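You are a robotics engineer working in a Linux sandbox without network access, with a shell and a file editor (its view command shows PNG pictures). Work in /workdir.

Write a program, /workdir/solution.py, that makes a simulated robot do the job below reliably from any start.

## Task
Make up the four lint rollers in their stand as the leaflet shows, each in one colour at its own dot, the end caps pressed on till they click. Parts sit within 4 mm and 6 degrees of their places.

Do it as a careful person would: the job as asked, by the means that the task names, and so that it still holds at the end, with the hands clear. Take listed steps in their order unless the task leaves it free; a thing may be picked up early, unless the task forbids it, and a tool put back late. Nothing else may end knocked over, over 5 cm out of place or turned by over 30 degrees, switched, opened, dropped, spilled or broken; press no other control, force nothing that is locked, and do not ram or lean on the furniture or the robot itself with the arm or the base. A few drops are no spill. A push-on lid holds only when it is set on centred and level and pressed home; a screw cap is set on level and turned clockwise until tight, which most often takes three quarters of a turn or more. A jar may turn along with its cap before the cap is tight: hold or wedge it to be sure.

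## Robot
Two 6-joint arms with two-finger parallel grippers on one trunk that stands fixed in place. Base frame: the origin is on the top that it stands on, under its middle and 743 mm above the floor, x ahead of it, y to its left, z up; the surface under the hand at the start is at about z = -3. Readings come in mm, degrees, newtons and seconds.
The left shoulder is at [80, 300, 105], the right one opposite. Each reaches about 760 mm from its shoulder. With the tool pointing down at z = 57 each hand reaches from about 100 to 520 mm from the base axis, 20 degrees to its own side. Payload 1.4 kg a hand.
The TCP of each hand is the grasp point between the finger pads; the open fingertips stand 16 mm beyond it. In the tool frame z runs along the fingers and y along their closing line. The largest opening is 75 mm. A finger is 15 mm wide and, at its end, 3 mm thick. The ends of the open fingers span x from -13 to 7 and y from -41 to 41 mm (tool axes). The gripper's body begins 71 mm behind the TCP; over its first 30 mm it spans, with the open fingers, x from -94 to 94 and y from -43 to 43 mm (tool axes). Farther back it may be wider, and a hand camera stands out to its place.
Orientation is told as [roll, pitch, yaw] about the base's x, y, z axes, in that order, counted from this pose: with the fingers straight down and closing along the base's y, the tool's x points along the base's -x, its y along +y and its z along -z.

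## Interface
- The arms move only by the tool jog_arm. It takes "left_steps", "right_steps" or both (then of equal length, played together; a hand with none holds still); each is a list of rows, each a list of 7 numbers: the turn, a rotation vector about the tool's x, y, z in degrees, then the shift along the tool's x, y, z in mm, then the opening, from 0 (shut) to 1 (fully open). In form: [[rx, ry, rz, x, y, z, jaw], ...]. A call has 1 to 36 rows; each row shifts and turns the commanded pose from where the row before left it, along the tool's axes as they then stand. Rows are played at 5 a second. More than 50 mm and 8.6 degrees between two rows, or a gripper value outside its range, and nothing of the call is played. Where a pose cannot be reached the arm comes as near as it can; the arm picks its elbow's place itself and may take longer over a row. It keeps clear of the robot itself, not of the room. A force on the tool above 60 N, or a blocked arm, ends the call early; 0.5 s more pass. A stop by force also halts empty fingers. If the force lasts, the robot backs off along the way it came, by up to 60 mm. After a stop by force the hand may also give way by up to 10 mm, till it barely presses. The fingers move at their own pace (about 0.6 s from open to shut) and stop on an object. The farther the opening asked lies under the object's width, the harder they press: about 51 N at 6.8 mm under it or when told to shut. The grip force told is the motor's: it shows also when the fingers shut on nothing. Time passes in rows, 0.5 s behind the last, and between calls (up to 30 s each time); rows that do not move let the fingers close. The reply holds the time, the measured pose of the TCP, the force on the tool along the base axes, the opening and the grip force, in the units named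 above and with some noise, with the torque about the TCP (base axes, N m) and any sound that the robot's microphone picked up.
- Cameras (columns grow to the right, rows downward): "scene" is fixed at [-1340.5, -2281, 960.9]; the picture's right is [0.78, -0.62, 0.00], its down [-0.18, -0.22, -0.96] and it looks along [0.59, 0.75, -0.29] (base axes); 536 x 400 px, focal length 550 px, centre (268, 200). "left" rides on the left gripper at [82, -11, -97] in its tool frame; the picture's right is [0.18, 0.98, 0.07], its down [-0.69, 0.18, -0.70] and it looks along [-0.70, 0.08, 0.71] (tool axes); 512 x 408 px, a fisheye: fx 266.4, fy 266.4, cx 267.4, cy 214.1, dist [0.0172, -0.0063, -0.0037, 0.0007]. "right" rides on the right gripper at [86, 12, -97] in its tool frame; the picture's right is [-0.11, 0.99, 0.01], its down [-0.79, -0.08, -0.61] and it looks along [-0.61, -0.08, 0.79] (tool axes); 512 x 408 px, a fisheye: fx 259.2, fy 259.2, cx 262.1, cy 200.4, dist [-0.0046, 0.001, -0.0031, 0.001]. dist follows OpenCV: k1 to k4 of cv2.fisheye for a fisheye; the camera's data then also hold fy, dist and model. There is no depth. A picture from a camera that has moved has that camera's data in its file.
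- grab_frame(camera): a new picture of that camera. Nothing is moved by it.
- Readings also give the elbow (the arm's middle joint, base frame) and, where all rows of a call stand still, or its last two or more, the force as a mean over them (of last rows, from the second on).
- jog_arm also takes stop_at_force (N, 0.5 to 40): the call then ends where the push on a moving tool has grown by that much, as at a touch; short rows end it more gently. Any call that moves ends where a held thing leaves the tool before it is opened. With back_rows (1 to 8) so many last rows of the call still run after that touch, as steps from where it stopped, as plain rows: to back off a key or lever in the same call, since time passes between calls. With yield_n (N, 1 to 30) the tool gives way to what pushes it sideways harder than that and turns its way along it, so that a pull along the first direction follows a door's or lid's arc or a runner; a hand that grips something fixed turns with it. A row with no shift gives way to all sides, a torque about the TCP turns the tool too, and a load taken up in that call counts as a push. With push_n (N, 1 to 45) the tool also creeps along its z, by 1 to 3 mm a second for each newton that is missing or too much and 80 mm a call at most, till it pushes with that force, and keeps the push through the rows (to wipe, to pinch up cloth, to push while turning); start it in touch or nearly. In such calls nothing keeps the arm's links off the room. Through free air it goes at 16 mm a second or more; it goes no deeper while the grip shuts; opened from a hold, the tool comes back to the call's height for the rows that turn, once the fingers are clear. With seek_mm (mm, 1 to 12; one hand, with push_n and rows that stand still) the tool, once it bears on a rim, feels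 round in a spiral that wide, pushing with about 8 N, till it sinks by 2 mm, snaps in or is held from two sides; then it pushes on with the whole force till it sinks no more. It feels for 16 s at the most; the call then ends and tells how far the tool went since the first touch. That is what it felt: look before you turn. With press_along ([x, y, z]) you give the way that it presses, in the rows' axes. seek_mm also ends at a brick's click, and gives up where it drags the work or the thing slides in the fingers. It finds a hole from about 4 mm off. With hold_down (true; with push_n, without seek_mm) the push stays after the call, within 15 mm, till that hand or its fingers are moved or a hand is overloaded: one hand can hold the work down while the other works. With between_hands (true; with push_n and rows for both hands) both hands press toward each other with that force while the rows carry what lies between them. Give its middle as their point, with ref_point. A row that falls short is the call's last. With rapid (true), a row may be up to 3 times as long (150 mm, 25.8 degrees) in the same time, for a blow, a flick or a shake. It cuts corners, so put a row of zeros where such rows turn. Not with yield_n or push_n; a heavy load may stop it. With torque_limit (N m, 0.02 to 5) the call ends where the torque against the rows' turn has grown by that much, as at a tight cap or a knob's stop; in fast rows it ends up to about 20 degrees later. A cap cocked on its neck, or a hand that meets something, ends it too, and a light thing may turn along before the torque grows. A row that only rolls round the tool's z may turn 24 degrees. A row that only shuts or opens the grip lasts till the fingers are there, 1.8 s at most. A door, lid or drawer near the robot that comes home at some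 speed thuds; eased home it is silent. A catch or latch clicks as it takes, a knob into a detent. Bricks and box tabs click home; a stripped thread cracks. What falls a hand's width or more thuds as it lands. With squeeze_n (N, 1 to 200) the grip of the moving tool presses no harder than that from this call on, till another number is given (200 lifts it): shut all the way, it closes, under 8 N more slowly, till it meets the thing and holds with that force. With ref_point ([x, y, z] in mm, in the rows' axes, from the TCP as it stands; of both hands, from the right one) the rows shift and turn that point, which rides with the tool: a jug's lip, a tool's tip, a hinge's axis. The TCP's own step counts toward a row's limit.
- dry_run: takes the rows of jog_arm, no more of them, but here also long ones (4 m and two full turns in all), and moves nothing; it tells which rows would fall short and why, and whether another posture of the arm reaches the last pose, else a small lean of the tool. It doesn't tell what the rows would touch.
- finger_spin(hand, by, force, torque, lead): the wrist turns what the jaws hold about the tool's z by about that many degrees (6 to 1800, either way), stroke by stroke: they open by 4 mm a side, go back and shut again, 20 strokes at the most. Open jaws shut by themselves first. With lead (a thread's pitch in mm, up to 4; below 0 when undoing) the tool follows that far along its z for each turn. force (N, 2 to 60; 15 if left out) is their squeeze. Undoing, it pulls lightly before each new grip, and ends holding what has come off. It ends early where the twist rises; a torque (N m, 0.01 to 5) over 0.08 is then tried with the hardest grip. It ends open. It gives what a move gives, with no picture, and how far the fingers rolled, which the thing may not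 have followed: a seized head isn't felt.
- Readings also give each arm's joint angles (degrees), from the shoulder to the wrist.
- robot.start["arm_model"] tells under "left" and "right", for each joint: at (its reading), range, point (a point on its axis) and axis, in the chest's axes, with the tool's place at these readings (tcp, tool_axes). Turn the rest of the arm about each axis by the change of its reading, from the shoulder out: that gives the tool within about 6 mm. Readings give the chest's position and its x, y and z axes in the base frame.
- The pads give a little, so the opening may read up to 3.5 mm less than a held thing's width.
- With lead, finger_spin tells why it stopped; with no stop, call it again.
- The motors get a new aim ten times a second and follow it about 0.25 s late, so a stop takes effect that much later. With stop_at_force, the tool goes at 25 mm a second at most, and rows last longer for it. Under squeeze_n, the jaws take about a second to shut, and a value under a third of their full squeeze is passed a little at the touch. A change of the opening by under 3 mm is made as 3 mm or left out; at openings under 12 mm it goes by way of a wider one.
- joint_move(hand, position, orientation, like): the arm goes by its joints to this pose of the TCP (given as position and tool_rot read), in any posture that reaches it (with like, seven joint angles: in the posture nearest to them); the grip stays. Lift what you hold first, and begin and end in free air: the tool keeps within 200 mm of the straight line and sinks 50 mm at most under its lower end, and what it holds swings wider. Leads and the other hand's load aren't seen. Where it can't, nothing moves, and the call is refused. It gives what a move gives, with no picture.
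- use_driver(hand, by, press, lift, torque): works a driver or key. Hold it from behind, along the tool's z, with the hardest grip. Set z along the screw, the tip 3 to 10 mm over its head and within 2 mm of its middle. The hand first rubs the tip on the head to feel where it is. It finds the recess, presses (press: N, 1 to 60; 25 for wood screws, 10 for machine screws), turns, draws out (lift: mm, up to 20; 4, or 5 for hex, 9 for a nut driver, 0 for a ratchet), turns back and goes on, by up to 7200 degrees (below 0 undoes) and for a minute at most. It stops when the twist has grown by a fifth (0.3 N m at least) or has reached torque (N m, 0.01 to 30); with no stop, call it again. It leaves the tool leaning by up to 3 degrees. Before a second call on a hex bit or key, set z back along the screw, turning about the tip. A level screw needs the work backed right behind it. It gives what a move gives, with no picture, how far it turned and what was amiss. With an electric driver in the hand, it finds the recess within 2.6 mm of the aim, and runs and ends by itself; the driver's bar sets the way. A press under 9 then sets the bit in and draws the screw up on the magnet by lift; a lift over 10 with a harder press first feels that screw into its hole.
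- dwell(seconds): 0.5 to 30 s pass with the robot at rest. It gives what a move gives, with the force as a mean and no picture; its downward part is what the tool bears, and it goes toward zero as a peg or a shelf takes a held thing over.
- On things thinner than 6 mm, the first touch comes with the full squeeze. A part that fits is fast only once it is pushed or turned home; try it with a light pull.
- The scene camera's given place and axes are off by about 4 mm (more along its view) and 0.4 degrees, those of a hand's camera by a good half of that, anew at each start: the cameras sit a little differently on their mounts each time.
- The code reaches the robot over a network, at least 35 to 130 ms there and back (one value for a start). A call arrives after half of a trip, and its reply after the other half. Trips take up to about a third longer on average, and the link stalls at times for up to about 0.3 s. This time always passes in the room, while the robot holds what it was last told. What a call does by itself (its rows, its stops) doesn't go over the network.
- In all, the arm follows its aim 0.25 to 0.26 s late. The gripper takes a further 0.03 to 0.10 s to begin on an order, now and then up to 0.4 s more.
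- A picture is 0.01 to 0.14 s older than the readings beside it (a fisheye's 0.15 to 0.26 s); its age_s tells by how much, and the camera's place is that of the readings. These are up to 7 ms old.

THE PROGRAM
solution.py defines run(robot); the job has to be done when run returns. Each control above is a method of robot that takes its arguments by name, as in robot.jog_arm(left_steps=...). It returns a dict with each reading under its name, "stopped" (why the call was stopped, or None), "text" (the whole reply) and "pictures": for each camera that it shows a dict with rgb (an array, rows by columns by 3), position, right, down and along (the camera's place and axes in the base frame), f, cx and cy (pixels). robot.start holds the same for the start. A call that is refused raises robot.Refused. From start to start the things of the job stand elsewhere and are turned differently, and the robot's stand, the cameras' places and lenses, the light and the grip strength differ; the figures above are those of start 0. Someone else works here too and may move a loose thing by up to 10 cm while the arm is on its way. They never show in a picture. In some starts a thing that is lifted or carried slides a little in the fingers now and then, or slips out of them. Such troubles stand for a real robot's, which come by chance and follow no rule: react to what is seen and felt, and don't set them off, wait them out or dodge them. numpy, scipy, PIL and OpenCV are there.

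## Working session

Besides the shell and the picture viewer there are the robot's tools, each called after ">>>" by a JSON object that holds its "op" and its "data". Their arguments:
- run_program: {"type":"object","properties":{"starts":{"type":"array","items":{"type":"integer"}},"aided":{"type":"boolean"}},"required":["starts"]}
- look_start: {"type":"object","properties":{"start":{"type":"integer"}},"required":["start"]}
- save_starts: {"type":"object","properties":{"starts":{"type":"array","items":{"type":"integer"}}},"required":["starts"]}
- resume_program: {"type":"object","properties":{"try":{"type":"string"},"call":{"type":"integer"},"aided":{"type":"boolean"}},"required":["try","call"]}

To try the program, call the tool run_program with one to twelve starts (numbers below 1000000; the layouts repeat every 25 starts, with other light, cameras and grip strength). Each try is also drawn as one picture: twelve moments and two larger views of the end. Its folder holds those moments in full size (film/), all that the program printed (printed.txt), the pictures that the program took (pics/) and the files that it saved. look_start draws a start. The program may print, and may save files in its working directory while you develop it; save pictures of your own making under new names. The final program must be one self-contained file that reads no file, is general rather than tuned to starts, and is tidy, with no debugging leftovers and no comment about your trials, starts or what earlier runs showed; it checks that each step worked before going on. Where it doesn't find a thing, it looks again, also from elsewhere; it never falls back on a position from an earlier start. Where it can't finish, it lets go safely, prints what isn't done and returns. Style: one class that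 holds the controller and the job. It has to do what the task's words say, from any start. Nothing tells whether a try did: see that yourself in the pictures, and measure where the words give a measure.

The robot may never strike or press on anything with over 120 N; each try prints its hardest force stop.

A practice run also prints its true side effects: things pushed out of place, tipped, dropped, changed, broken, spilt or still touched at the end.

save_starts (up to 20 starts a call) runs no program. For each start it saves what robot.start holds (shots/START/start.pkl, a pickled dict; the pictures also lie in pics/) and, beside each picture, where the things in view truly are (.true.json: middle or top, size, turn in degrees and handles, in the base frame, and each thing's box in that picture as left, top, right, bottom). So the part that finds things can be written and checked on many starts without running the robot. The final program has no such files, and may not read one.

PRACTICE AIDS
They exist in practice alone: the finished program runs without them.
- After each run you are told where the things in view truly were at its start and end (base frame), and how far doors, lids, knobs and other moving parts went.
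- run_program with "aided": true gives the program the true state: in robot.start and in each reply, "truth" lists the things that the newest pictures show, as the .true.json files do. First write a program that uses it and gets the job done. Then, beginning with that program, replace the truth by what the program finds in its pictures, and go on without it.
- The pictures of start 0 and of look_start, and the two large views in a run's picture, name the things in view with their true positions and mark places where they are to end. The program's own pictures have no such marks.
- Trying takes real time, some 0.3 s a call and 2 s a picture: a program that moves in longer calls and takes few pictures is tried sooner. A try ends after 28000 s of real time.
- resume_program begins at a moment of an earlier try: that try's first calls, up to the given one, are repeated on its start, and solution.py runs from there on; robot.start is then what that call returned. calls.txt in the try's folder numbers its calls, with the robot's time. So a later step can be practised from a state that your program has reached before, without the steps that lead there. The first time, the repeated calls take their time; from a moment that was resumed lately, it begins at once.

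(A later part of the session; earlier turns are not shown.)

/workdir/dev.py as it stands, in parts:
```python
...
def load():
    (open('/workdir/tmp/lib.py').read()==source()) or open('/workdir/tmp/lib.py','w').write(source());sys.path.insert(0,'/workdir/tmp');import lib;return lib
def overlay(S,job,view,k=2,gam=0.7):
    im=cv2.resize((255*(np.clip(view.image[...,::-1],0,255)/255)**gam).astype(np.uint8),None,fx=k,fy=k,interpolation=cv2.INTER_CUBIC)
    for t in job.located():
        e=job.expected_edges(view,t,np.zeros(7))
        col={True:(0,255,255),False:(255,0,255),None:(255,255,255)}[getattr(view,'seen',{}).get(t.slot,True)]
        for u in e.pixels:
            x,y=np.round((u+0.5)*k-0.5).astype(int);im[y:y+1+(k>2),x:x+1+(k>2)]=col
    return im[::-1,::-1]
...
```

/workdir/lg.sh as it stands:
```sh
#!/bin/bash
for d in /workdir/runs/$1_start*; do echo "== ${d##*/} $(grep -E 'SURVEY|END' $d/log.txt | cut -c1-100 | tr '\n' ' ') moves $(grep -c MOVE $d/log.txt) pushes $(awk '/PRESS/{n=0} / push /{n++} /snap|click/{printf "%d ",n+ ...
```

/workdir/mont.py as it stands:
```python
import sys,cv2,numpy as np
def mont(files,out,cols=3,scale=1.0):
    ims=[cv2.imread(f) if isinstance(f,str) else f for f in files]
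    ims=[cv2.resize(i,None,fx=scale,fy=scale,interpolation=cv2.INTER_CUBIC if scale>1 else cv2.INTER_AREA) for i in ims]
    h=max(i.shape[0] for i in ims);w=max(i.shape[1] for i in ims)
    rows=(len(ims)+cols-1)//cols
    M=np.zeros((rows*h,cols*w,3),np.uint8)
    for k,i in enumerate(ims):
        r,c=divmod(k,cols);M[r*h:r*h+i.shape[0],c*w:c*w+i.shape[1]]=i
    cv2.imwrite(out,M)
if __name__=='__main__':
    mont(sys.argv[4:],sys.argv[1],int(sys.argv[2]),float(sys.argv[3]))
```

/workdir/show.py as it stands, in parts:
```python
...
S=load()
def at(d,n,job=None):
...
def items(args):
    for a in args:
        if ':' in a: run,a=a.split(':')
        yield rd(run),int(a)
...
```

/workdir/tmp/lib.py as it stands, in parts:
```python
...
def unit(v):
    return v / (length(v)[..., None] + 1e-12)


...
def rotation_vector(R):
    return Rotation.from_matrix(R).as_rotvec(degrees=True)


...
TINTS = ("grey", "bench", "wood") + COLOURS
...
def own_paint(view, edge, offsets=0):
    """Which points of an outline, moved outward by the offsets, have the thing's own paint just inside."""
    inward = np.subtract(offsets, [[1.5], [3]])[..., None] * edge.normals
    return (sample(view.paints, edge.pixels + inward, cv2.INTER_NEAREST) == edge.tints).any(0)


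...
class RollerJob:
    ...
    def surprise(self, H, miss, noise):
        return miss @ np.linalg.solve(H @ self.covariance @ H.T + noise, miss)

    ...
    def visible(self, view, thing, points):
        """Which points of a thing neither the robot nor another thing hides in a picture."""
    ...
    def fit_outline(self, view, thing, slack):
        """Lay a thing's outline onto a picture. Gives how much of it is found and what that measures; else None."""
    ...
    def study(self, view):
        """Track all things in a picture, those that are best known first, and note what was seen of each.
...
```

>>> {"op": "run_program", "data": {"starts": [21,46,96,131]}}

```text
start 21: the program ran to its end; ended at 1673 s after 1265 calls; force stops 0; side effects: none; picture: runs/037_start21/film.png
truly, at the start (base frame, mm): roller stand middle [183.0, -198.0, 14.0], turned -87.0 degrees; orange roller handle middle [388.0, -484.0, 18.0], turned -87.0 degrees; orange guard ring middle [321.0, -242.0, 0.0], turned -144.0 degrees; roller core middle [393.0, 134.0, 42.0], turned -6.0 degrees; sticky refill middle [269.0, 57.0, 42.0], turned -101.0 degrees; blue roller handle middle [383.0, -387.0, 18.0], turned -87.0 degrees; blue guard ring middle [273.0, -160.0, 0.0], turned 41.0 degrees; roller core middle [264.0, 192.0, 42.0], turned -64.0 degrees; sticky refill middle [438.0, 244.0, 42.0], turned 145.0 degrees; green roller handle middle [390.0, -531.0, 18.0], turned -88.0 degrees; green guard ring middle [90.0, 27.0, 0.0], turned -163.0 degrees; roller core middle [193.0, 74.0, 42.0], turned -169.0 degrees; sticky refill middle [433.0, 66.0, 42.0], turned -95.0 degrees; red roller handle middle [385.0, -434.0, 18.0], turned -87.0 degrees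; red guard ring middle [304.0, -35.0, 0.0], turned -3.0 degrees; roller core middle [555.0, 156.0, 42.0], turned -55.0 degrees
truly, at the end (base frame, mm): roller stand middle [197.0, -183.0, 14.0], turned -76.0 degrees; orange roller handle middle [178.0, -75.0, 103.0], turned -54.0 degrees; orange guard ring middle [178.0, -76.0, 94.0], turned -121.0 degrees; sticky refill middle [178.0, -77.0, 146.0], turned -127.0 degrees; blue roller handle middle [196.0, -146.0, 103.0], turned -54.0 degrees; blue guard ring middle [195.0, -146.0, 94.0], turned 93.0 degrees; sticky refill middle [212.0, -217.0, 146.0], turned 90.0 degrees; green roller handle middle [213.0, -217.0, 103.0], turned -14.0 degrees; green guard ring middle [213.0, -217.0, 94.0], turned -18.0 degrees; sticky refill middle [230.0, -287.0, 146.0], turned -119.0 degrees; red roller handle middle [231.0, -287.0, 103.0], turned 30.0 degrees; red guard ring middle [231.0, -288.0, 94.0], turned -66.0 degrees; sticky refill middle [196.0, -147.0, 146.0], turned -114.0 degrees; orange end cap middle [178.0, -75.0, 200.0], turned -131.0 degrees; blue end cap middle [196.0, -146.0, 200.0], turned 105.0 degrees; green end cap middle [213.0, -217.0, 200.0], turned 121.0 degrees
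Setback: the red handle does not go on
Setback: the red handle does not go on
Setback: the red handle does not go on
All four rollers are made up.

start 46: the program ran to its end; ended at 1549 s after 1122 calls; force stops 0; side effects: none; picture: runs/037_start46/film.png
truly, at the start (base frame, mm): roller stand middle [183.0, -198.0, 14.0], turned -87.0 degrees; orange roller handle middle [388.0, -484.0, 18.0], turned -87.0 degrees; orange guard ring middle [321.0, -242.0, 0.0], turned -144.0 degrees; roller core middle [393.0, 134.0, 42.0], turned -6.0 degrees; sticky refill middle [269.0, 57.0, 42.0], turned -101.0 degrees; blue roller handle middle [383.0, -387.0, 18.0], turned -87.0 degrees; blue guard ring middle [273.0, -160.0, 0.0], turned 41.0 degrees; roller core middle [264.0, 192.0, 42.0], turned -64.0 degrees; sticky refill middle [438.0, 244.0, 42.0], turned 145.0 degrees; green roller handle middle [390.0, -531.0, 18.0], turned -88.0 degrees; green guard ring middle [90.0, 27.0, 0.0], turned -163.0 degrees; roller core middle [193.0, 74.0, 42.0], turned -169.0 degrees; sticky refill middle [433.0, 66.0, 42.0], turned -95.0 degrees; red roller handle middle [385.0, -434.0, 18.0], turned -87.0 degrees; red guard ring middle [304.0, -35.0, 0.0], turned -3.0 degrees; roller core middle [555.0, 156.0, 42.0], turned -55.0 degrees
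truly, at the end (base frame, mm): roller stand middle [199.0, -186.0, 14.0], turned -78.0 degrees; orange roller handle middle [185.0, -78.0, 103.0], turned -43.0 degrees; orange guard ring middle [185.0, -78.0, 94.0], turned -143.0 degrees; sticky refill middle [185.0, -79.0, 146.0], turned -124.0 degrees; blue roller handle middle [200.0, -149.0, 103.0], turned -56.0 degrees; blue guard ring middle [200.0, -149.0, 94.0], turned -62.0 degrees; sticky refill middle [214.0, -221.0, 146.0], turned 85.0 degrees; green roller handle middle [214.0, -221.0, 103.0], turned -15.0 degrees; green guard ring middle [214.0, -221.0, 94.0], turned -41.0 degrees; sticky refill middle [229.0, -292.0, 146.0], turned -122.0 degrees; red roller handle middle [229.0, -292.0, 103.0], turned -1.0 degrees; red guard ring middle [229.0, -292.0, 94.0], turned -70.0 degrees; sticky refill middle [200.0, -150.0, 146.0], turned -113.0 degrees; orange end cap middle [185.0, -78.0, 200.0], turned 169.0 degrees; blue end cap middle [200.0, -149.0, 200.0], turned 105.0 degrees; green end cap middle [214.0, -221.0, 200.0], turned 119.0 degrees
All four rollers are made up.

start 96: the program ran to its end; ended at 1561 s after 1087 calls; force stops 0; side effects: none; picture: runs/037_start96/film.png
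truly, at the start (base frame, mm): roller stand middle [183.0, -198.0, 14.0], turned -87.0 degrees; orange roller handle middle [388.0, -484.0, 18.0], turned -87.0 degrees; orange guard ring middle [321.0, -242.0, 0.0], turned -144.0 degrees; roller core middle [393.0, 134.0, 42.0], turned -6.0 degrees; sticky refill middle [269.0, 57.0, 42.0], turned -101.0 degrees; blue roller handle middle [383.0, -387.0, 18.0], turned -87.0 degrees; blue guard ring middle [273.0, -160.0, 0.0], turned 41.0 degrees; roller core middle [264.0, 192.0, 42.0], turned -64.0 degrees; sticky refill middle [438.0, 244.0, 42.0], turned 145.0 degrees; green roller handle middle [390.0, -531.0, 18.0], turned -88.0 degrees; green guard ring middle [90.0, 27.0, 0.0], turned -163.0 degrees; roller core middle [193.0, 74.0, 42.0], turned -169.0 degrees; sticky refill middle [433.0, 66.0, 42.0], turned -95.0 degrees; red roller handle middle [385.0, -434.0, 18.0], turned -87.0 degrees; red guard ring middle [304.0, -35.0, 0.0], turned -3.0 degrees; roller core middle [555.0, 156.0, 42.0], turned -55.0 degrees
truly, at the end (base frame, mm): roller stand middle [197.0, -182.0, 14.0], turned -78.0 degrees; orange roller handle middle [182.0, -74.0, 103.0], turned -39.0 degrees; orange guard ring middle [181.0, -74.0, 94.0], turned -145.0 degrees; sticky refill middle [182.0, -73.0, 146.0], turned -124.0 degrees; blue roller handle middle [197.0, -145.0, 103.0], turned -71.0 degrees; blue guard ring middle [197.0, -145.0, 94.0], turned 92.0 degrees; sticky refill middle [212.0, -218.0, 146.0], turned 83.0 degrees; green roller handle middle [211.0, -216.0, 103.0], turned -2.0 degrees; green guard ring middle [211.0, -217.0, 94.0], turned -18.0 degrees; sticky refill middle [226.0, -287.0, 146.0],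 turned -123.0 degrees; red roller handle middle [227.0, -287.0, 103.0], turned -91.0 degrees; red guard ring middle [227.0, -288.0, 94.0], turned -93.0 degrees; sticky refill middle [196.0, -145.0, 146.0], turned -114.0 degrees; orange end cap middle [182.0, -74.0, 200.0], turned 169.0 degrees; blue end cap middle [196.0, -145.0, 200.0], turned 107.0 degrees; green end cap middle [211.0, -216.0, 200.0], turned 98.0 degrees
All four rollers are made up.

start 131: the program ran to its end; ended at 1421 s after 1058 calls; force stops 0; side effects: none; picture: runs/037_start131/film.png
truly, at the start (base frame, mm): roller stand middle [185.0, -184.0, 15.0], turned -99.0 degrees; orange roller handle middle [233.0, -518.0, 19.0], turned -89.0 degrees; orange guard ring middle [367.0, -239.0, 0.0], turned -85.0 degrees; sticky refill middle [303.0, 54.0, 43.0], turned 35.0 degrees; blue roller handle middle [231.0, -417.0, 19.0], turned -89.0 degrees; blue guard ring middle [259.0, 207.0, 0.0], turned 63.0 degrees; roller core middle [186.0, 119.0, 43.0], turned 169.0 degrees; sticky refill middle [87.0, 143.0, 43.0], turned -98.0 degrees; green roller handle middle [233.0, -568.0, 19.0], turned -89.0 degrees; green guard ring middle [331.0, -39.0, 0.0], turned -57.0 degrees; roller core middle [111.0, 5.0, 43.0], turned -2.0 degrees; sticky refill middle [389.0, 54.0, 43.0], turned -148.0 degrees; red roller handle middle [232.0, -467.0, 19.0], turned -89.0 degrees; red guard ring middle [297.0, -260.0, 0.0], turned -71.0 degrees; roller core middle [424.0, 192.0, 43.0], turned -133.0 degrees; sticky refill middle [533.0, 54.0, 43.0], turned 169.0 degrees
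truly, at the end (base frame, mm): roller stand middle [203.0, -182.0, 15.0], turned -92.0 degrees; orange roller handle middle [214.0, -69.0, 107.0], turned -51.0 degrees; orange guard ring middle [214.0, -69.0, 98.0], turned -100.0 degrees; sticky refill middle [209.0, -221.0, 151.0], turned 4.0 degrees; blue roller handle middle [212.0, -144.0, 107.0], turned -75.0 degrees; blue guard ring middle [212.0, -145.0, 98.0], turned 50.0 degrees; sticky refill middle [215.0, -69.0, 151.0], turned -136.0 degrees; green roller handle middle [209.0, -220.0, 107.0], turned -140.0 degrees; green guard ring middle [210.0, -221.0, 98.0], turned -111.0 degrees; roller core middle [215.0, -69.0, 151.0], turned 71.0 degrees; sticky refill middle [211.0, -146.0, 151.0], turned 165.0 degrees; red roller handle middle [206.0, -296.0, 107.0], turned -109.0 degrees; red guard ring middle [207.0, -295.0, 98.0], turned -173.0 degrees; sticky refill middle [208.0, -296.0, 151.0], turned 132.0 degrees; orange end cap middle [214.0, -69.0, 208.0], turned 4.0 degrees; blue end cap middle [212.0, -144.0, 208.0], turned 98.0 degrees
All four rollers are made up.
```

```bash
cd /workdir; ./lg.sh 037 14; grep -n MOVE runs/037_start21/log.txt | cut -c1-200 | head -14
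```

```text
== 037_start131 77 SURVEY bench -3.1 scale 0.947 missing [] 1058 END real=2007  moves 23 pushes 6 3 5 3 
89 FOUND slide [102. 138. 197. 264.] [133. 158. 208. 270.] [18.  2.  0.] 7.0
== 037_start21 77 SURVEY bench -5.1 scale 0.910 missing [] 1265 END real=2348  moves 26 pushes 6 6 8 6 
89 FOUND slide [128. 142. 185. 242.] [163. 169. 202. 252.] [15. 15. -0.] 11.0
194 SETBACK the red handle does not go on ['set_down', 'engage']
294 SETBACK the red handle does not go on ['set_down', 'engage']
== 037_start46 77 SURVEY bench -4.4 scale 0.911 missing [] 1122 END real=2041  moves 25 pushes 4 3 3 3 
89 FOUND slide [128. 142. 185. 243.] [160. 167. 201. 252.] [17. 11. -0.] 8.0
== 037_start96 76 SURVEY bench -5.6 scale 0.909 missing [] 1087 END real=2155  moves 23 pushes 6 4 7 4 
88 FOUND slide [129. 143. 186. 243.] [159. 168. 203. 255.] [14. 15. -0.] 9.0
12:89 MOVE t=118 real=127 rhandle right ('handle', 'orange') merit 1.0 lean 80 h 103 slide 10 [ 275. -443.   18.] [ 29. -54.  78.  -6. -56. -14.]
48:124 MOVE t=167 real=185 ghandle right ('handle', 'blue') merit -0.3 lean 85 h 102 slide 16 [ 276. -539.   18.] [ -6. -73.  79.  19. -77. -24.]
82:158 MOVE t=213 real=240 rhandle left ('handle', 'red') merit 3.9 lean 65 h 63 slide 0 [108.  -8.  11.] [-80.  39.  -2. -10. -21. -11.]
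177:261 MOVE t=340 real=406 rhandle left ('handle', 'red') merit 3.7 lean 55 h 105 slide 0 [108.  -8.  10.] [-67.  42. -25.  22.  24.  18.]
228:320 MOVE t=407 real=490 rhandle left ('handle', 'red') merit 3.6 lean 55 h 105 slide 0 [108.  -8.  10.] [-79.  45. -30.  27. -29. -23.]
260:354 MOVE t=452 real=541 ghandle left ('handle', 'green') merit 3.8 lean 65 h 63 slide 0 [37. -3. 10.] [-60.  51. -31.  51.  64.  68.]
308:400 MOVE t=510 real=605 bhandle right ('handle', 'orange') merit 1.7 lean 75 h 62 slide 16 [ 274. -396.   18.] [ 95. -43.  77.  -2.  59.  28.]
342:435 MOVE t=562 real=659 bhandle left ('handle', 'blue') merit 3.4 lean 55 h 105 slide 0 [109.  -8.  10.] [-87.  28.  -8.  48. -51. -63.]
380:474 MOVE t=610 real=716 ohandle right ('handle', 'orange') merit 2.0 lean 85 h 102 slide 0 [ 275. -493.   18.] [102. -38.  78. -16.  74.  23.]
415:508 MOVE t=657 real=765 bring left ('ring', 'blue') merit 2.7 lean 35 h 19 slide 20 [ 269. -165.   -5.] [-74.  20.  -4.  40.  -3.  -6.]
454:551 MOVE t=715 real=824 rring right ('ring', 'red') merit 3.0 lean 35 h 19 slide 30 [305. -41.  -5.] [-10. -44.  41.  65. -20. -32.]
489:588 MOVE t=761 real=875 oring left ('ring', 'orange') merit 3.4 lean 40 h 19 slide 30 [ 314. -248.   -5.] [-73.  -0.  20.  31.   1.  -0.]
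521:627 MOVE t=815 real=935 gring left [410. -20.   0.] merit 2.3 lean 40 h 19 slide 0 [93. 28. -5.] [-51.  37.  -5.  41. -37. -63.]
540:655 MOVE t=864 real=979 gring right ('ring', 'green') merit 3.4 lean 40 h 19 slide 20 [411. -20.  -5.] [ 42. -51.  47.  59.  19.  25.]
```

```bash
cd /workdir; sed -n 82,228p runs/037_start21/log.txt | cut -c1-150
```

```text
158 MOVE t=213 real=240 rhandle left ('handle', 'red') merit 3.9 lean 65 h 63 slide 0 [108.  -8.  11.] [-80.  39.  -2. -10. -21. -11.]
164   look left seen 9 missed
165    glide [173.6 -60.6  74.4] err [1.8 0.3 1.8] F [-1.0, 2.9, 0.6]
167   look left seen 10 missed
168    glide [176.9 -73.9  68.7] err [-0.2  0.6  1. ] F [0.2, 2.9, 0.5]
169  jaws [ 0 35] 24.0 32.1
170    glide [176.6 -73.6 115.2] err [ 0.3  1.6 -2.2] F [-0.2, 0.1, -2.9]
172   look left seen 9 missed bstand ('| held', True) [55.47 -0.43 30.57] [-0.9   0.01 -0.44]
176   look left seen 7 missed ('| held', True) [56.14 -0.37 29.46] [-0.9   0.   -0.44]
178    glide [ 259.9 -277.2  105. ] err [ 0.1  0.8 -1.2] F [0.3, -3.4, -0.2]
180   look left seen 7 missed bstand ('| held', True) [56.09 -0.37 29.29] [-0.9   0.   -0.43]
181   look right seen 0 missed ('| held', None) [56.09 -0.37 29.29] [-0.9   0.   -0.43]
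182    glide [ 259.8 -277.1  104.9] err [ 0.7  0.6 -2.1] F [1.4, -4.2, -0.6]
184   look left seen 8 missed bstand ('| held', True) [56.15 -0.33 29.02] [-0.9   0.   -0.43]
186   look left seen 8 missed bstand ('| held', True) [56.16 -0.33 29.  ] [-0.9   0.   -0.43]
187   look right seen 0 missed ('| held', None) [56.16 -0.33 29.  ] [-0.9   0.   -0.43]
188    glide [ 259.7 -277.   104.8] err [-0.1  0.1 -1.1] F [1.1, -5.1, -0.2]
192   look left seen 7 missed bstand ('| held', True) [55.9  -0.3  29.35] [-0.9   0.   -0.43]
193   look right seen 0 missed ('| held', None) [55.9  -0.3  29.35] [-0.9   0.   -0.43]
194    glide [ 259.7 -277.   117.7] err [-0.3 -0.1 -0.1] F [0.8, 0.0, -3.6]
194 SETBACK the red handle does not go on ['carry_out', 'carry_out', 'set_down', 'engage']
199   look left seen 9 missed bstand ('| held', True) [57.31 -0.36 27.1 ] [-0.93  0.   -0.38]
201    glide [177.8 -76.  105.1] err [-0.1  0.2  0. ] F [-0.6, 0.0, 1.5]
203   look left seen 10 missed ('| held', True) [57.46 -0.41 26.59] [-0.93  0.   -0.37]
204   look right seen 1 missed ('| held', None) [57.47 -0.42 26.6 ] [-0.93  0.   -0.37]
205    glide [180.7 -73.  107.2] err [-0.8  0.4 -1.6] F [1.5, -2.8, -0.9]
206    glide [176.9 -74.   99.2] err [1.5 0.2 1.4] F [0.6, 0.9, 1.6]
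206     over mouth 4.4 [1.58 0.14]
207    glide [180.7 -73.  107.2] err [-2.2 -0.4 -1.2] F [-0.4, -0.4, -2.9]
208    glide [176.1 -74.1  99.2] err [ 2.1 -0.1  2.3] F [0.8, 1.2, 1.8]
208     over mouth 5.3 [ 1.37 -0.21]
208     over mouth 5.3 [ 1.37 -0.21]
209    glide [178.3 -74.2  85.2] err [ 1.6 -5.9 12.6] F [0.1, -0.4, 3.4]
209     over mouth 1.9 [ 3.95 -9.14]
209  STIR
209     over mouth 1.9 [ 3.95 -9.14]
210     over mouth 1.3 [ 3.8  -8.43]
211    glide [176.9 -74.  105.2] err [ 0.1 -0.1 -2.8] F [0.6, -0.5, -2.8]
213   look left seen 10 missed ('| held', True) [57.65 -0.48 26.09] [-0.93  0.   -0.36]
215   look left seen 10 missed ('| held', True) [57.73 -0.51 25.92] [-0.93  0.   -0.36]
216   look right seen 1 missed ('| held', None) [57.73 -0.51 25.92] [-0.93  0.   -0.36]
217    glide [180.3 -72.5 107.3] err [-1.  -1.9  0.1] F [0.3, -3.4, 0.3]
218    glide [176.5 -73.5  99.3] err [ 1.2 -0.2  1.3] F [0.6, 0.8, 1.9]
218     over mouth 4.3 [ 1.1  -0.42]
218     over mouth 4.3 [ 1.1  -0.42]
219    glide [177.7 -73.7  85.3] err [ 1.3 -5.5 12.4] F [-1.1, 1.0, 3.3]
219     over mouth 1.7 [ 3.21 -8.9 ]
219  STIR
219     over mouth 1.7 [ 3.21 -8.9 ]
220     over mouth 1.4 [ 2.19 -8.76]
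221    glide [176.4 -73.5 105.3] err [-0.4  0.9  0.1] F [0.6, 1.2, -3.3]
225   look left seen 9 missed bstand ('| held', True) [57.69 -0.53 26.  ] [-0.93  0.   -0.36]
226   look right seen 1 missed ('| held', None) [57.69 -0.53 26.  ] [-0.93  0.   -0.36]
227    glide [180.3 -72.5 107.3] err [-1.5  0.8 -2.3] F [-1.0, 1.8, -1.8]
228    glide [176.5 -74.1  99.3] err [1.  0.7 0.4] F [0.9, 0.9, 1.9]
228     over mouth 3.5 [ 1.24 -0.04]
229    glide [180.3 -72.5 107.3] err [-1.4 -0.2 -2.4] F [-1.2, 0.0, -3.5]
230    glide [175.9 -74.4  99.3] err [0.9 0.1 0.8] F [0.3, 1.1, 1.4]
230     over mouth 3.8 [ 0.42 -0.76]
230     over mouth 3.8 [ 0.42 -0.76]
231    glide [176.9 -74.3  85.3] err [ 1.1 -4.9 12.5] F [0.7, 1.0, 3.3]
231     over mouth 1.8 [ 2.3  -8.31]
231  STIR
231     over mouth 1.8 [ 2.3  -8.31]
232     over mouth 1.8 [ 2.73 -9.23]
233    glide [176.5 -73.5 105.3] err [ 0.2 -0.4  0.2] F [0.2, -0.9, -2.6]
235   look left seen 9 missed bstand ('| held', True) [57.69 -0.55 25.89] [-0.93  0.   -0.36]
237   look left seen 9 missed bstand ('| held', True) [57.74 -0.57 25.81] [-0.93  0.   -0.36]
238   look right seen 1 missed ('| held', None) [57.74 -0.57 25.81] [-0.93  0.   -0.36]
239    glide [176.4 -73.6 118.3] err [-1.1 -0.3 -1. ] F [-0.6, -1.1, -1.9]
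243   look left seen 12 missed ('| held', True) [58.06 -0.56 27.7 ] [-0.92  0.01 -0.39]
245    glide [175.2 -75.3 106.4] err [-0.3  0.2 -0.5] F [-0.5, 3.6, -0.7]
247   look left seen 11 missed ('| held', True) [57.82 -0.47 28.64] [-0.91  0.   -0.41]
248   look right seen 12 missed ('| held', True) [57.56 -0.45 29.25] [-0.91  0.   -0.41]
249    glide [178.6 -71.5 109. ] err [-3.2  0.2 -1.2] F [-0.7, -1.0, -3.8]
250    glide [175.3 -73.7 100.9] err [1.1 1.5 1.3] F [0.4, 0.0, 1.0]
250     over mouth 4.3 [0.9 1.2]
251    glide [178.6 -71.5 109. ] err [-3.1  0.3 -1.4] F [-0.4, -1.4, -2.6]
252    glide [174.9 -74.3 100.9] err [1.  1.1 0.8] F [0.8, -0.8, 0.9]
252     over mouth 3.8 [0.51 0.34]
252     over mouth 3.8 [0.51 0.34]
253    glide [175.9 -73.1  86.9] err [ 0.6 -1.8  7.1] F [-1.0, 3.1, 5.2]
253     over mouth -3.8 [ 1.37 -2.46]
253  STIR
253     over mouth -3.8 [ 1.37 -2.46]
254     over mouth -9.3 [ 0.61 -1.64]
255   look left seen 10 missed ('| held', True) [57.6  -0.42 29.04] [-0.91  0.   -0.41]
256   look right seen 12 missed ('| held', True) [57.61 -0.42 28.93] [-0.91  0.   -0.41]
256     over mouth -10.2 [ 0.55 -0.71]
256     over mouth -10.2 [ 0.55 -0.71]
257  jaws [40.63] 40.8 0.1
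258    glide [149.6 -36.5 108.3] err [ 0.  -1.4  0.3] F [1.3, -3.7, 0.5]
260   look left seen 10 missed
261   look right seen 12 missed
261     over mouth -27.8 [-0.06 -0.24]
261 MOVE t=340 real=406 rhandle left ('handle', 'red') merit 3.7 lean 55 h 105 slide 0 [108.  -8.  10.] [-67.  42. -25.  22.  24.  18.]
265   look left seen 11 missed
266    glide [171.4 -59.9 119.2] err [-0.5  0.5  1.8] F [-1.6, 2.0, -0.3]
268   look left seen 10 missed
269    glide [175.1 -71.3 111. ] err [0.3 0.  1.1] F [-1.0, 2.8, 0.2]
270  jaws [ 0 35] 8.4 38.4
271    glide [175.7 -71.5 158.4] err [-0.2 -0.5 -0.2] F [0.2, 0.0, -2.8]
273   look left seen 11 missed ('| held', True) [84.32  0.28 65.43] [-0.81 -0.01 -0.59]
277   look left seen 4 missed ('| held', True) [86.4   0.12 65.34] [-0.82 -0.   -0.58]
278    glide [ 243.2 -279.4  149.9] err [-1.2  1.7  0.4] F [2.6, -5.7, 1.3]
280   look left seen 4 missed ('| held', True) [86.52  0.11 65.54] [-0.82 -0.   -0.58]
281   look right seen 8 missed bstand ('| held', True) [86.66  0.08 65.47] [-0.82 -0.   -0.57]
282    glide [ 243.1 -277.7  150.1] err [-1.6  0.9 -1.3] F [2.3, -6.6, 0.5]
284   look left seen 4 missed ('| held', True) [86.52  0.2  67.4 ] [-0.82 -0.   -0.58]
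286   look left seen 4 missed ('| held', True) [86.5   0.22 67.55] [-0.81 -0.   -0.58]
287   look right seen 8 missed bstand ('| held', True) [86.73  0.11 66.6 ] [-0.82 -0.   -0.57]
288    glide [ 243.1 -277.   150.8] err [-1.2  0.6 -2. ] F [-1.9, 5.5, -3.2]
292   look left seen 4 missed ('| held', True) [86.52 -0.01 65.86] [-0.82 -0.   -0.57]
293   look right seen 8 missed bstand ('| held', True) [86.46 -0.03 65.86] [-0.83 -0.   -0.57]
294    glide [ 243.4 -277.2  163.1] err [ 0.4  0.6 -1.6] F [-3.3, 5.7, -3.2]
294 SETBACK the red handle does not go on ['carry_out', 'carry_out', 'set_down', 'engage']
299   look left seen 11 missed ('| held', True) [86.54 -0.18 65.77] [-0.82 -0.   -0.57]
300    glide [175.8 -72.4 151.2] err [-0.   0.   1.4] F [0.5, 0.8, 1.4]
302   look left seen 11 missed ('| held', True) [86.51 -0.15 65.92] [-0.82 -0.   -0.57]
303   look right seen 7 missed bstand ('| held', None) [86.51 -0.15 65.93] [-0.82 -0.   -0.57]
304    glide [179.5 -71.3 153.4] err [-0.9  1.  -0.3] F [-1.2, 2.5, -1.8]
305    glide [175.7 -72.5 145.4] err [ 1.3 -0.1  1.5] F [0.6, 0.8, 1.0]
305     over mouth 4.5 [ 1.23 -0.77]
306    glide [179.5 -71.3 153.4] err [-1.8 -1.4  0. ] F [-0.9, -0.6, -1.9]
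307    glide [175.1 -72.1 145.4] err [ 1.6 -1.2  2.6] F [0.3, -0.2, 1.6]
307     over mouth 5.7 [ 1.46 -1.71]
308    glide [179.5 -71.3 153.4] err [-2.2 -0.9 -0.8] F [-1.0, 0.2, -3.0]
309    glide [174.3 -71.2 145.4] err [ 1.4  0.6 -1. ] F [1.3, -2.4, -0.1]
309     over mouth 2.0 [-0.53  2.08]
310    glide [179.5 -71.3 153.4] err [-1.8 -1.6  1.3] F [-0.5, 1.4, -1.7]
311    glide [174.6 -72.3 145.4] err [ 1.4 -0.1  1.3] F [1.1, -1.9, 0.6]
311     over mouth 4.4 [ 0.51 -0.43]
311     over mouth 4.4 [ 0.51 -0.43]
312    glide [176.  -72.3 131.4] err [ 0.1 -0.5  1.1] F [0.2, 0.2, 1.5]
312     over mouth -9.9 [ 0.5  -0.68]
312     over mouth -9.9 [ 0.5  -0.68]
313   look left seen 11 missed ('| held', True) [86.55 -0.15 66.  ] [-0.82 -0.   -0.57]
314   look right seen 7 missed bstand ('| held', None) [86.55 -0.14 66.  ] [-0.82 -0.   -0.57]
314     over mouth -10.1 [-0.03 -0.67]
314     over mouth -10.1 [-0.03 -0.67]
315    glide [176.  -72.4 114.7] err [-0.2 -0.5  0.9] F [-0.3, -0.1, 1.5]
316  jaws [24.74] 24.4 0.0
317    glide [163.4 -34.3 144.7] err [-0.1 -1.   1.1] F [0.8, -2.1, 1.4]
319   look left seen 11 missed
320   look right seen 7 missed bstand
320     over mouth -27.4 [-0.26 -0.19]
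320 MOVE t=407 real=490 rhandle left ('handle', 'red') merit 3.6 lean 55 h 105 slide 0 [108.  -8.  10.] [-79.  45. -30.  27. -29. -23.]
```

```bash
cd /workdir; export OMP_NUM_THREADS=1; K=1.2 TOP=0 C=3 timeout 300 python show.py 037_21:172 180 199 225 281 303; cat > t113.py <<'E'
from show import *
for d,n in items(sys.argv[1:]):
    j,v=at(d,n);was=j.stand.dotted;j.study(v);fit=j.fit_outline(v,j.stand,0.3)
    if not fit: print(n,'nofit');continue
    e=fit.edge;dots=(e.tints!=0)&(S.unit(v.p-e.points)[:,2]>0.3)&j.visible(v,None,e.points+S.Z);own=S.own_paint(v,e)
    print(n,was,j.stand.dotted,v.seen[j.stand.slot],dots.sum(),[(S.TINTS[t],(dots&(e.tints==t)).sum(),round(own[dots&(e.tints==t)].mean(),2)) for t in set(e.tints[dots])],'support %.2f share %.2f'%(fit.support,fit.share),len(fit.found))
E
python t113.py 037_21:172 180 184 199 203 225 235 281 303 320
```

```text
172 True True False 49 [('orange', np.int64(29), np.float64(0.97)), ('blue', np.int64(20), np.float64(0.3))] support 0.58 share 0.68 348
180 True False False 33 [('red', np.int64(33), np.float64(0.0))] support 0.06 share 0.41 359
184 False False False 33 [('red', np.int64(33), np.float64(0.0))] support 0.07 share 0.40 354
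199 False True False 40 [('orange', np.int64(23), np.float64(0.96)), ('blue', np.int64(17), np.float64(0.35))] support 0.51 share 0.65 341
203 True True True 30 [('orange', np.int64(30), np.float64(0.7))] support 0.53 share 0.63 337
225 True True False 31 [('orange', np.int64(31), np.float64(0.97))] support 0.51 share 0.63 342
235 True True False 31 [('orange', np.int64(31), np.float64(0.94))] support 0.51 share 0.64 348
281 True False False 22 [('red', np.int64(17), np.float64(0.0)), ('green', np.int64(5), np.float64(0.0))] support 0.19 share 0.49 188
303 True False False 23 [('red', np.int64(17), np.float64(0.0)), ('green', np.int64(6), np.float64(0.0))] support 0.17 share 0.54 207
320 True False False 23 [('red', np.int64(17), np.float64(0.0)), ('green', np.int64(6), np.float64(0.0))] support 0.20 share 0.52 199
```

View /workdir/tmp/a.png

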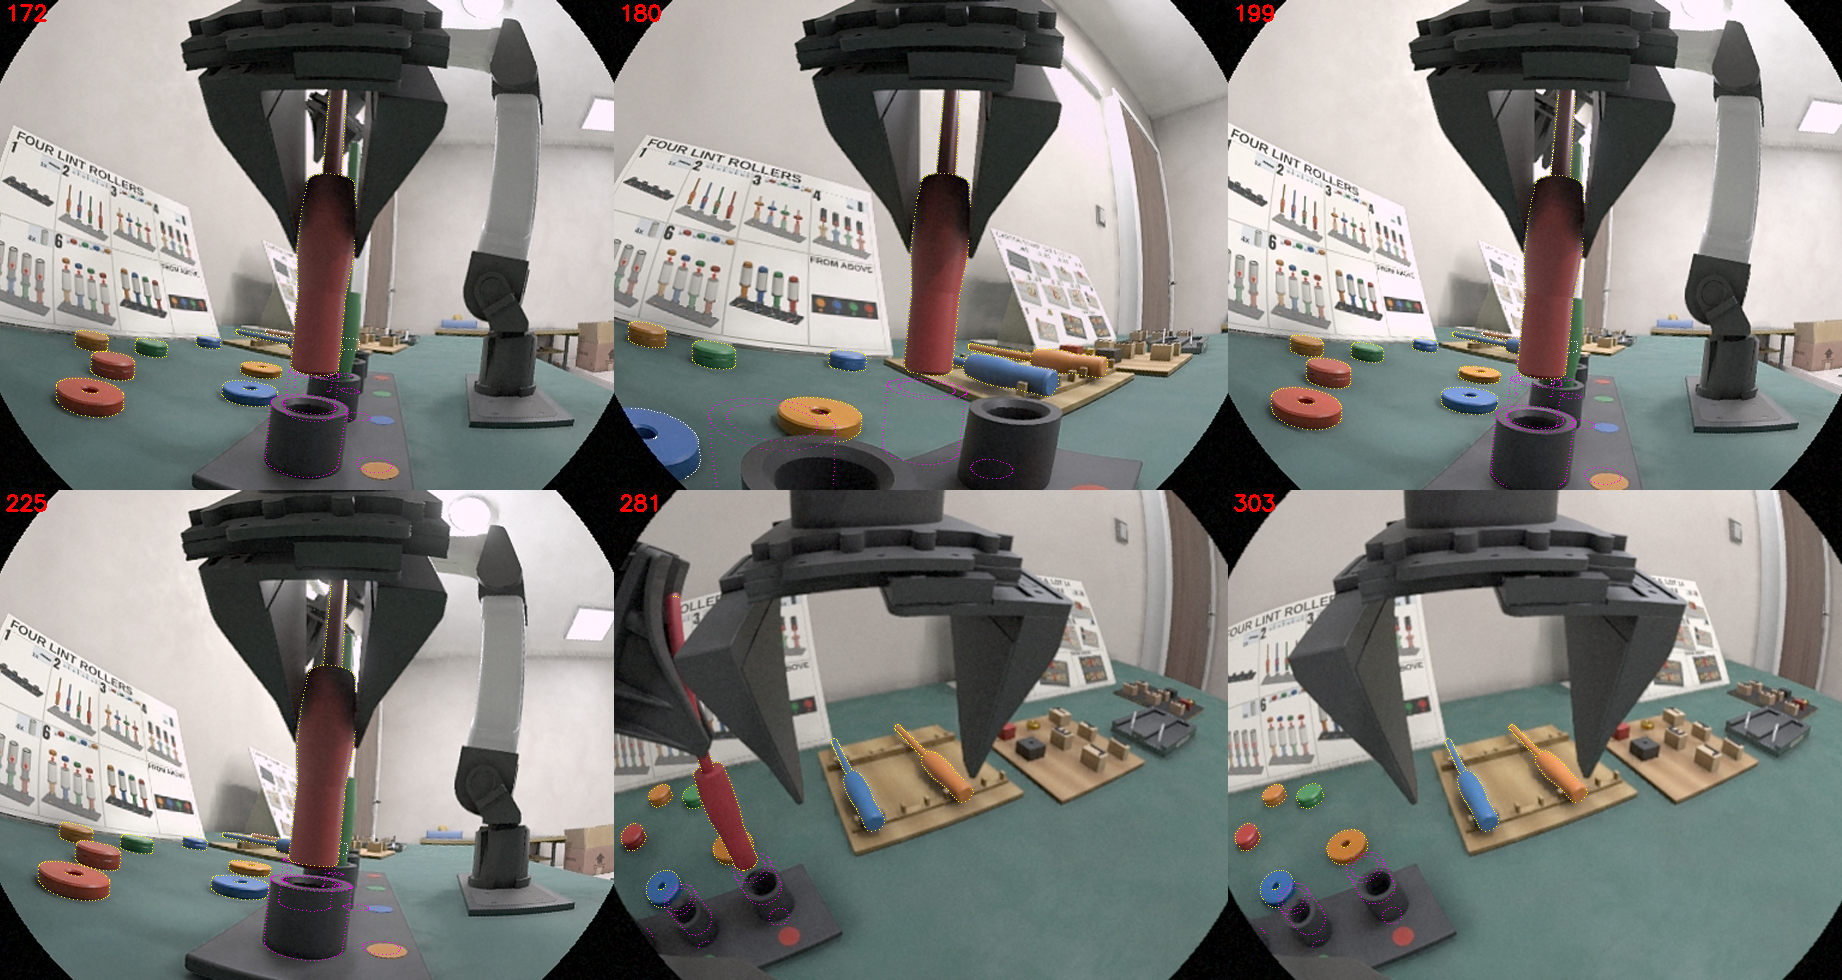

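```bash
cd /workdir; sed -n '1,82p;228,260p' runs/037_start21/log.txt | cut -c1-130; cat > t114.py <<'E'
from dev import *
S=load()
for f in sorted(glob.glob(sys.argv[1]+'/v*.pkl')):
    n=int(f[-8:-4])
    if int(sys.argv[2])<=n<=int(sys.argv[3]):
        st,h,_=pickle.load(open(f,'rb'));s=st['stand'];k=s.slot;print(n,h,s.p,'%.1f'%S.rotation_vector(s.R)[2],s.missed,np.sqrt(np.diag(st['covariance'])[k:k+6])[[0,1,5]])
E
python t114.py runs/037_start21 78 345 | awk 'NR<32||NR>60'
```

```text
77 SURVEY bench -5.1 scale 0.910 missing []
81   look right seen 6 missed
82    glide [ 187.5 -307.3   58. ] err [-1.4 -0.1  1.2] F [0.0, 1.7, -0.1]
83    glide [ 187.5 -307.3   28. ] err [-0.6 -0.3 -0.5] F [0.8, 0.6, 1.1]
84  jaws [ 0 35] 34.4 35.5
85    glide [ 223.5 -283.3   28. ] err [-1.7 -4.4 -2.3] F [-1.9, -2.6, -2.9]
86  jaws [55.11] 55.6 0.0
87    glide [ 224.4 -284.6   73.4] err [ 0.5 -0.2 -0.8] F [1.0, 0.0, -0.8]
88   look left seen 3 missed
89   look right seen 6 missed
89 FOUND slide [128. 142. 185. 242.] [163. 169. 202. 252.] [15. 15. -0.] 11.0
89 MOVE t=118 real=127 rhandle right ('handle', 'orange') merit 1.0 lean 80 h 103 slide 10 [ 275. -443.   18.] [ 29. -54.  78.  -6
93   look right seen 5 missed
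94    glide [ 380.2 -441.5   37.8] err [ 0.6  0.3 -0.6] F [3.4, -1.1, -0.6]
96   look right seen 5 missed
97    glide [ 377.8 -441.5   24. ] err [-0.2 -0.3 -0.3] F [3.3, -0.8, -0.2]
98  jaws [ 0 35] 8.4 39.5
99    glide [ 377.8 -442.6   69.6] err [ 1.4 -0.3 -1.2] F [1.4, -0.8, -1.8]
101   look right seen 5 missed ('| held', True) [100.37   0.2   23.08] [-0.98 -0.   -0.17]
106   look right seen 7 missed ('| held', True) [100.1   -0.16  22.59] [-0.98  0.   -0.19]
107    glide [178.2 -80.7 143.9] err [ 0.1 -0.2  0.2] F [0.7, -1.2, 0.8]
109   look right seen 8 missed ('| held', True) [100.05  -0.2   22.08] [-0.98  0.   -0.19]
110   look left seen 14 missed ('| held', True) [100.38  -0.03  20.64] [-0.99  0.   -0.17]
111    glide [173.9 -80.5 145.8] err [ 1.8 -1.  -0.9] F [1.6, -1.1, 0.8]
112    glide [177.9 -80.8 137.8] err [-1.1  0.4  0.2] F [0.2, 0.9, 0.7]
112     over mouth 3.2 [-1.21  0.34]
113    glide [173.9 -80.5 145.8] err [ 0.6 -0.5  2.2] F [1.3, -0.6, -3.2]
114    glide [178.5 -81.  137.8] err [-0.8  0.1 -0.2] F [-1.5, 0.8, 1.4]
114     over mouth 2.8 [-0.01  0.04]
114     over mouth 2.8 [-0.01  0.04]
115    glide [177.6 -80.9 123.8] err [-0.8  1.1  5.2] F [-2.1, -3.0, 3.4]
115     over mouth -5.7 [-0.22  2.48]
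115  STIR
115     over mouth -5.7 [-0.22  2.48]
116     over mouth -10.1 [-1.8   0.52]
117   look right seen 8 missed ('| held', True) [100.42  -0.03  20.58] [-0.99  0.   -0.17]
118   look left seen 13 missed ('| held', True) [100.44  -0.02  20.48] [-0.99  0.   -0.17]
118     over mouth -9.0 [0.31 0.49]
118     over mouth -9.0 [0.31 0.49]
119    glide [177.3 -80.9 117.1] err [0.5 0.  0.3] F [1.0, -2.0, 1.5]
120  jaws [24.73] 24.4 0.1
121    glide [ 174.9 -130.   126.5] err [-0.3  0.8  0.2] F [-2.4, 1.2, -1.7]
123   look left seen 14 missed
124   look right seen 9 missed
124     over mouth -26.7 [-0.11  0.57]
124     over mouth -26.7 [-0.11  0.57]
124  placed 0.028642329218932193 [-0.11  0.57 -0.  ] tilt 0.4
124 MOVE t=167 real=185 ghandle right ('handle', 'blue') merit -0.3 lean 85 h 102 slide 16 [ 276. -539.   18.] [ -6. -73.  79.  19
128   look right seen 4 missed
129    glide [ 379.3 -538.7   38.2] err [0.3 0.3 0.4] F [4.4, -1.9, 0.9]
131   look right seen 4 missed
132    glide [ 378.2 -539.1   24.1] err [ 0.4  0.7 -0.4] F [-2.3, 0.3, 0.1]
133  jaws [ 0 35] 8.0 38.8
134    glide [ 378.7 -539.4   69.3] err [ 0.2 -0.6 -0.2] F [-0.3, -0.2, -1.9]
136   look right seen 4 missed ('| held', True) [101.98  -0.19  16.29] [-1.   0.  -0.1]
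141   look right seen 8 missed ('| held', True) [102.14   0.22  16.39] [-1.  -0.  -0.1]
142    glide [ 190.3 -154.2  144.6] err [ 0.3 -0.3  0.4] F [0.4, -1.4, 0.6]
144   look right seen 7 missed ('| held', True) [102.14   0.28  15.99] [-1.   -0.   -0.09]
145   look left seen 13 missed ('| held', True) [102.36   0.32  15.52] [-1.   -0.   -0.09]
146    glide [ 186.5 -153.2  146.7] err [ 1.1 -0.2  0.8] F [1.1, -1.5, 1.5]
147    glide [ 190.3 -154.4  138.7] err [1.  0.4 0.1] F [-1.6, 0.8, 1.2]
147     over mouth 3.1 [1.56 0.14]
148    glide [ 186.5 -153.2  146.7] err [0.  0.5 0.2] F [1.4, 0.2, -1.9]
149    glide [ 189.5 -154.5  138.7] err [0.1 1.  0.6] F [-2.0, 0.7, 0.9]
149     over mouth 3.6 [-1.12  0.57]
149     over mouth 3.6 [-1.12  0.57]
150    glide [ 189.6 -153.5  124.8] err [0.4 0.3 0.9] F [1.4, -1.3, 1.5]
150     over mouth -10.1 [-0.02  1.09]
150     over mouth -10.1 [-0.02  1.09]
151   look right seen 8 missed ('| held', True) [102.26   0.32  15.51] [-1.   -0.   -0.09]
152   look left seen 13 missed ('| held', True) [102.32   0.36  15.13] [-1.   -0.   -0.08]
152     over mouth -9.2 [-0.22  1.  ]
152     over mouth -9.2 [-0.22  1.  ]
153    glide [ 190.5 -154.7  117.9] err [-1.1  1.2 -0.6] F [0.5, -0.3, 1.0]
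154  jaws [24.74] 24.4 0.1
155    glide [ 190.2 -153.8  208.9] err [ 0.4 -0.  -1. ] F [0.1, 1.2, -1.5]
157   look left seen 13 missed
158   look right seen 5 missed
158     over mouth -27.5 [0.18 0.35]
158     over mouth -27.5 [0.18 0.35]
158  placed -0.6982159899271219 [ 0.18  0.35 -0.  ] tilt 0.4
158 MOVE t=213 real=240 rhandle left ('handle', 'red') merit 3.9 lean 65 h 63 slide 0 [108.  -8.  11.] [-80.  39.  -2. -10. -21. -
320 MOVE t=407 real=490 rhandle left ('handle', 'red') merit 3.6 lean 55 h 105 slide 0 [108.  -8.  10.] [-79.  45. -30.  27. -29. 
324   look left seen 11 missed
325    glide [171.3 -59.3 119.7] err [-2.1 -1.2  1.1] F [0.0, 2.3, -1.5]
326    glide [171.3 -59.3 119.7] err [-1.5 -0.9  0.9] F [-0.9, -0.9, 1.7]
328   look left seen 10 missed
329    glide [174.7 -70.1 111.7] err [0.2 0.3 0.4] F [-2.0, 2.2, -0.6]
330  jaws [ 0 35] 8.4 37.1
331    glide [175.4 -71.2 158.2] err [ 0.1 -0.3 -1.1] F [-0.5, 0.2, -2.4]
333   look left seen 11 missed ('| held', True) [83.41 -0.19 65.36] [-0.81 -0.   -0.59]
337   look left seen 7 missed ('| held', True) [83.36  0.06 65.39] [-0.81 -0.   -0.59]
340    glide [ 241.6 -277.9  147.3] err [ 0.8 -0.4 -3.8] F [1.5, -7.7, 1.2]
342   look left seen 7 missed ('| held', True) [83.37  0.08 65.29] [-0.81 -0.   -0.59]
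343   look right seen 9 missed ('| held', True) [83.55  0.04 65.11] [-0.82 -0.   -0.57]
344    glide [ 221.8 -282.9  149.1] err [ 0.9 -1.  -1.3] F [0.8, -6.5, 0.1]
345    glide [ 218.7 -285.3  141.1] err [-0.2 -0.1 -3. ] F [-0.6, 1.0, -0.6]
345     over mouth -0.1 [-0.11  0.13]
345     over mouth -0.1 [-0.11  0.13]
346    glide [ 218.5 -285.3  127.1] err [-0.3 -0.7  2.6] F [1.9, -5.6, 0.1]
346     over mouth -8.4 [-0.49 -0.82]
346     over mouth -8.4 [-0.49 -0.82]
347   look left seen 8 missed ('| held', True) [83.6   0.04 65.18] [-0.82 -0.   -0.57]
348   look right seen 6 missed ('| held', None) [83.61  0.04 65.2 ] [-0.82 -0.   -0.57]
348     over mouth -8.4 [ 0.46 -0.43]
348     over mouth -8.4 [ 0.46 -0.43]
349    glide [ 218.7 -285.3  110.6] err [ 0.2 -0.5  3.1] F [0.0, -0.3, 2.5]
350  jaws [24.74] 24.4 0.1
351    glide [ 192.7 -254.4  142.2] err [0.9 0.2 0.6] F [1.8, -4.0, 1.4]
353   look left seen 9 missed
354   look right seen 9 missed
354     over mouth -26.8 [ 0.28 -0.79]
354     over mouth -26.8 [ 0.28 -0.79]
354  placed -0.010599672704312653 [ 0.28 -0.79 -0.01] tilt 0.1
354 MOVE t=452 real=541 ghandle left ('handle', 'green') merit 3.8 lean 65 h 63 slide 0 [37. -3. 10.] [-60.  51. -31.  51.  64.  6
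81 right [ 177.45 -199.53   -4.95] 91.0 0 [0.75 0.73 0.14]
88 left [ 189.59 -184.34   -5.16] 103.3 0 [5. 5. 3.]
89 right [ 189.59 -184.34   -5.15] 103.3 0 [5. 5. 3.]
93 right [ 192.24 -184.71   -5.09] 101.9 0 [0.78 0.78 0.2 ]
96 right [ 192.29 -184.73   -5.14] 101.9 0 [0.78 0.78 0.2 ]
101 right [ 192.3  -184.76   -5.23] 101.9 0 [0.78 0.78 0.2 ]
106 right [ 192.3  -184.75   -5.24] 101.9 0 [0.78 0.77 0.2 ]
109 right [ 192.29 -184.73   -5.09] 101.9 0 [0.78 0.77 0.2 ]
110 left [ 192.2  -184.83   -5.1 ] 101.9 0 [0.78 0.77 0.2 ]
117 right [ 192.08 -184.74   -5.1 ] 101.9 0 [0.81 0.81 0.21]
118 left [ 192.07 -184.75   -5.1 ] 101.9 0 [0.81 0.81 0.21]
123 left [ 191.78 -184.93   -5.08] 102.0 0 [0.83 0.83 0.21]
124 right [ 191.61 -184.77   -5.04] 102.1 0 [0.78 0.79 0.18]
128 right [ 191.63 -184.87   -5.07] 102.1 0 [0.78 0.78 0.18]
131 right [ 191.55 -184.94   -5.1 ] 102.1 0 [0.78 0.78 0.18]
136 right [ 191.48 -184.98   -5.13] 102.1 0 [0.78 0.78 0.18]
141 right [ 191.45 -185.     -5.15] 102.1 0 [0.78 0.78 0.18]
144 right [ 191.47 -185.09   -5.18] 102.1 0 [0.78 0.78 0.18]
145 left [ 191.47 -185.12   -5.18] 102.1 0 [0.78 0.78 0.18]
151 right [ 191.52 -185.16   -5.12] 102.0 0 [0.81 0.8  0.19]
152 left [ 191.61 -185.65   -5.07] 102.0 0 [0.76 0.75 0.18]
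157 left [ 191.78 -185.36   -5.07] 102.0 0 [0.8  0.79 0.19]
158 right [ 191.83 -185.23   -5.05] 102.0 0 [0.76 0.74 0.16]
164 left [ 191.88 -185.32   -5.05] 102.0 0 [0.75 0.74 0.16]
167 left [ 200.32 -184.22   -4.81] 106.6 0 [0.83 1.24 0.22]
172 left [ 212.44 -181.89   -4.76] 112.6 0 [0.86 1.24 0.2 ]
176 left [ 212.43 -181.92   -4.81] 112.6 1 [0.85 1.24 0.2 ]
180 left [ 212.44 -181.93   -4.84] 112.6 1 [0.85 1.24 0.2 ]
181 right [ 212.47 -181.92   -4.85] 112.6 2 [0.85 1.24 0.2 ]
184 left [ 212.47 -181.92   -4.85] 112.6 2 [0.85 1.24 0.2 ]
186 left [ 212.47 -181.92   -4.84] 112.6 3 [0.85 1.24 0.2 ]
284 left [ 202.14 -181.43   -4.47] 107.8 1 [0.82 0.89 0.28]
286 left [ 202.14 -181.43   -4.46] 107.8 1 [0.82 0.89 0.28]
287 right [ 202.15 -181.43   -4.46] 107.8 1 [0.82 0.89 0.28]
290 right [ 202.14 -181.43   -4.47] 107.8 2 [0.82 0.89 0.28]
292 left [ 202.14 -181.44   -4.48] 107.8 2 [0.82 0.89 0.28]
293 right [ 202.14 -181.45   -4.48] 107.8 2 [0.82 0.89 0.28]
299 left [ 202.13 -181.47   -4.5 ] 107.8 3 [0.82 0.89 0.28]
302 left [ 202.59 -181.47   -4.47] 108.0 0 [0.77 0.82 0.23]
303 right [ 202.68 -181.19   -4.43] 108.1 0 [0.75 0.77 0.19]
313 left [ 202.68 -181.19   -4.44] 108.1 1 [0.81 0.83 0.22]
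314 right [ 202.82 -181.11   -4.42] 108.1 0 [0.77 0.82 0.22]
319 left [ 202.81 -181.11   -4.43] 108.1 1 [0.83 0.87 0.24]
320 right [ 202.55 -180.5    -4.42] 108.1 0 [0.77 0.8  0.21]
324 left [ 202.55 -180.5    -4.43] 108.1 1 [0.77 0.8  0.21]
328 left [ 202.46 -180.01   -4.38] 108.1 0 [0.75 0.77 0.19]
333 left [ 202.33 -179.77   -4.36] 108.1 0 [0.74 0.76 0.18]
337 left [ 202.45 -179.96   -4.32] 108.2 0 [0.74 0.75 0.17]
342 left [ 202.46 -179.95   -4.34] 108.1 0 [0.74 0.74 0.17]
343 right [ 202.47 -179.93   -4.35] 108.1 0 [0.74 0.74 0.17]
```

```bash
cd /workdir; export OMP_NUM_THREADS=1; cat > t115.py <<'E'
from show import *
ims=[]
for d,n in items(sys.argv[1:]):
    j,v=at(d,n)
    for slack in (0.3,3):
        fit=j.fit_outline(v,j.stand,slack);print(n,slack,'support %.2f share %.2f'%(fit.support,fit.share),len(fit.found),'surprise %.0f'%j.surprise(*fit.measurement))
    ims.append(overlay(S,j,v,2)[400:].copy());j.study(v);print(j.stand.p,S.rotation_vector(j.stand.R));ims.append(overlay(S,j,v,2)[400:].copy())
mont(ims,'tmp/a.png',2,1)
E
python t115.py 037_21:164 167
```

```text
164 0.3 support 0.69 share 0.52 224 surprise 20
164 3 support 0.71 share 0.50 217 surprise 23
[ 200.32 -184.21   -4.8 ] [  0.01   0.06 106.62]
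167 0.3 support 0.65 share 0.50 248 surprise 15
167 3 support 0.70 share 0.57 283 surprise 317
[ 193.2  -187.91   -4.73] [ -0.01  -0.01 103.03]
```

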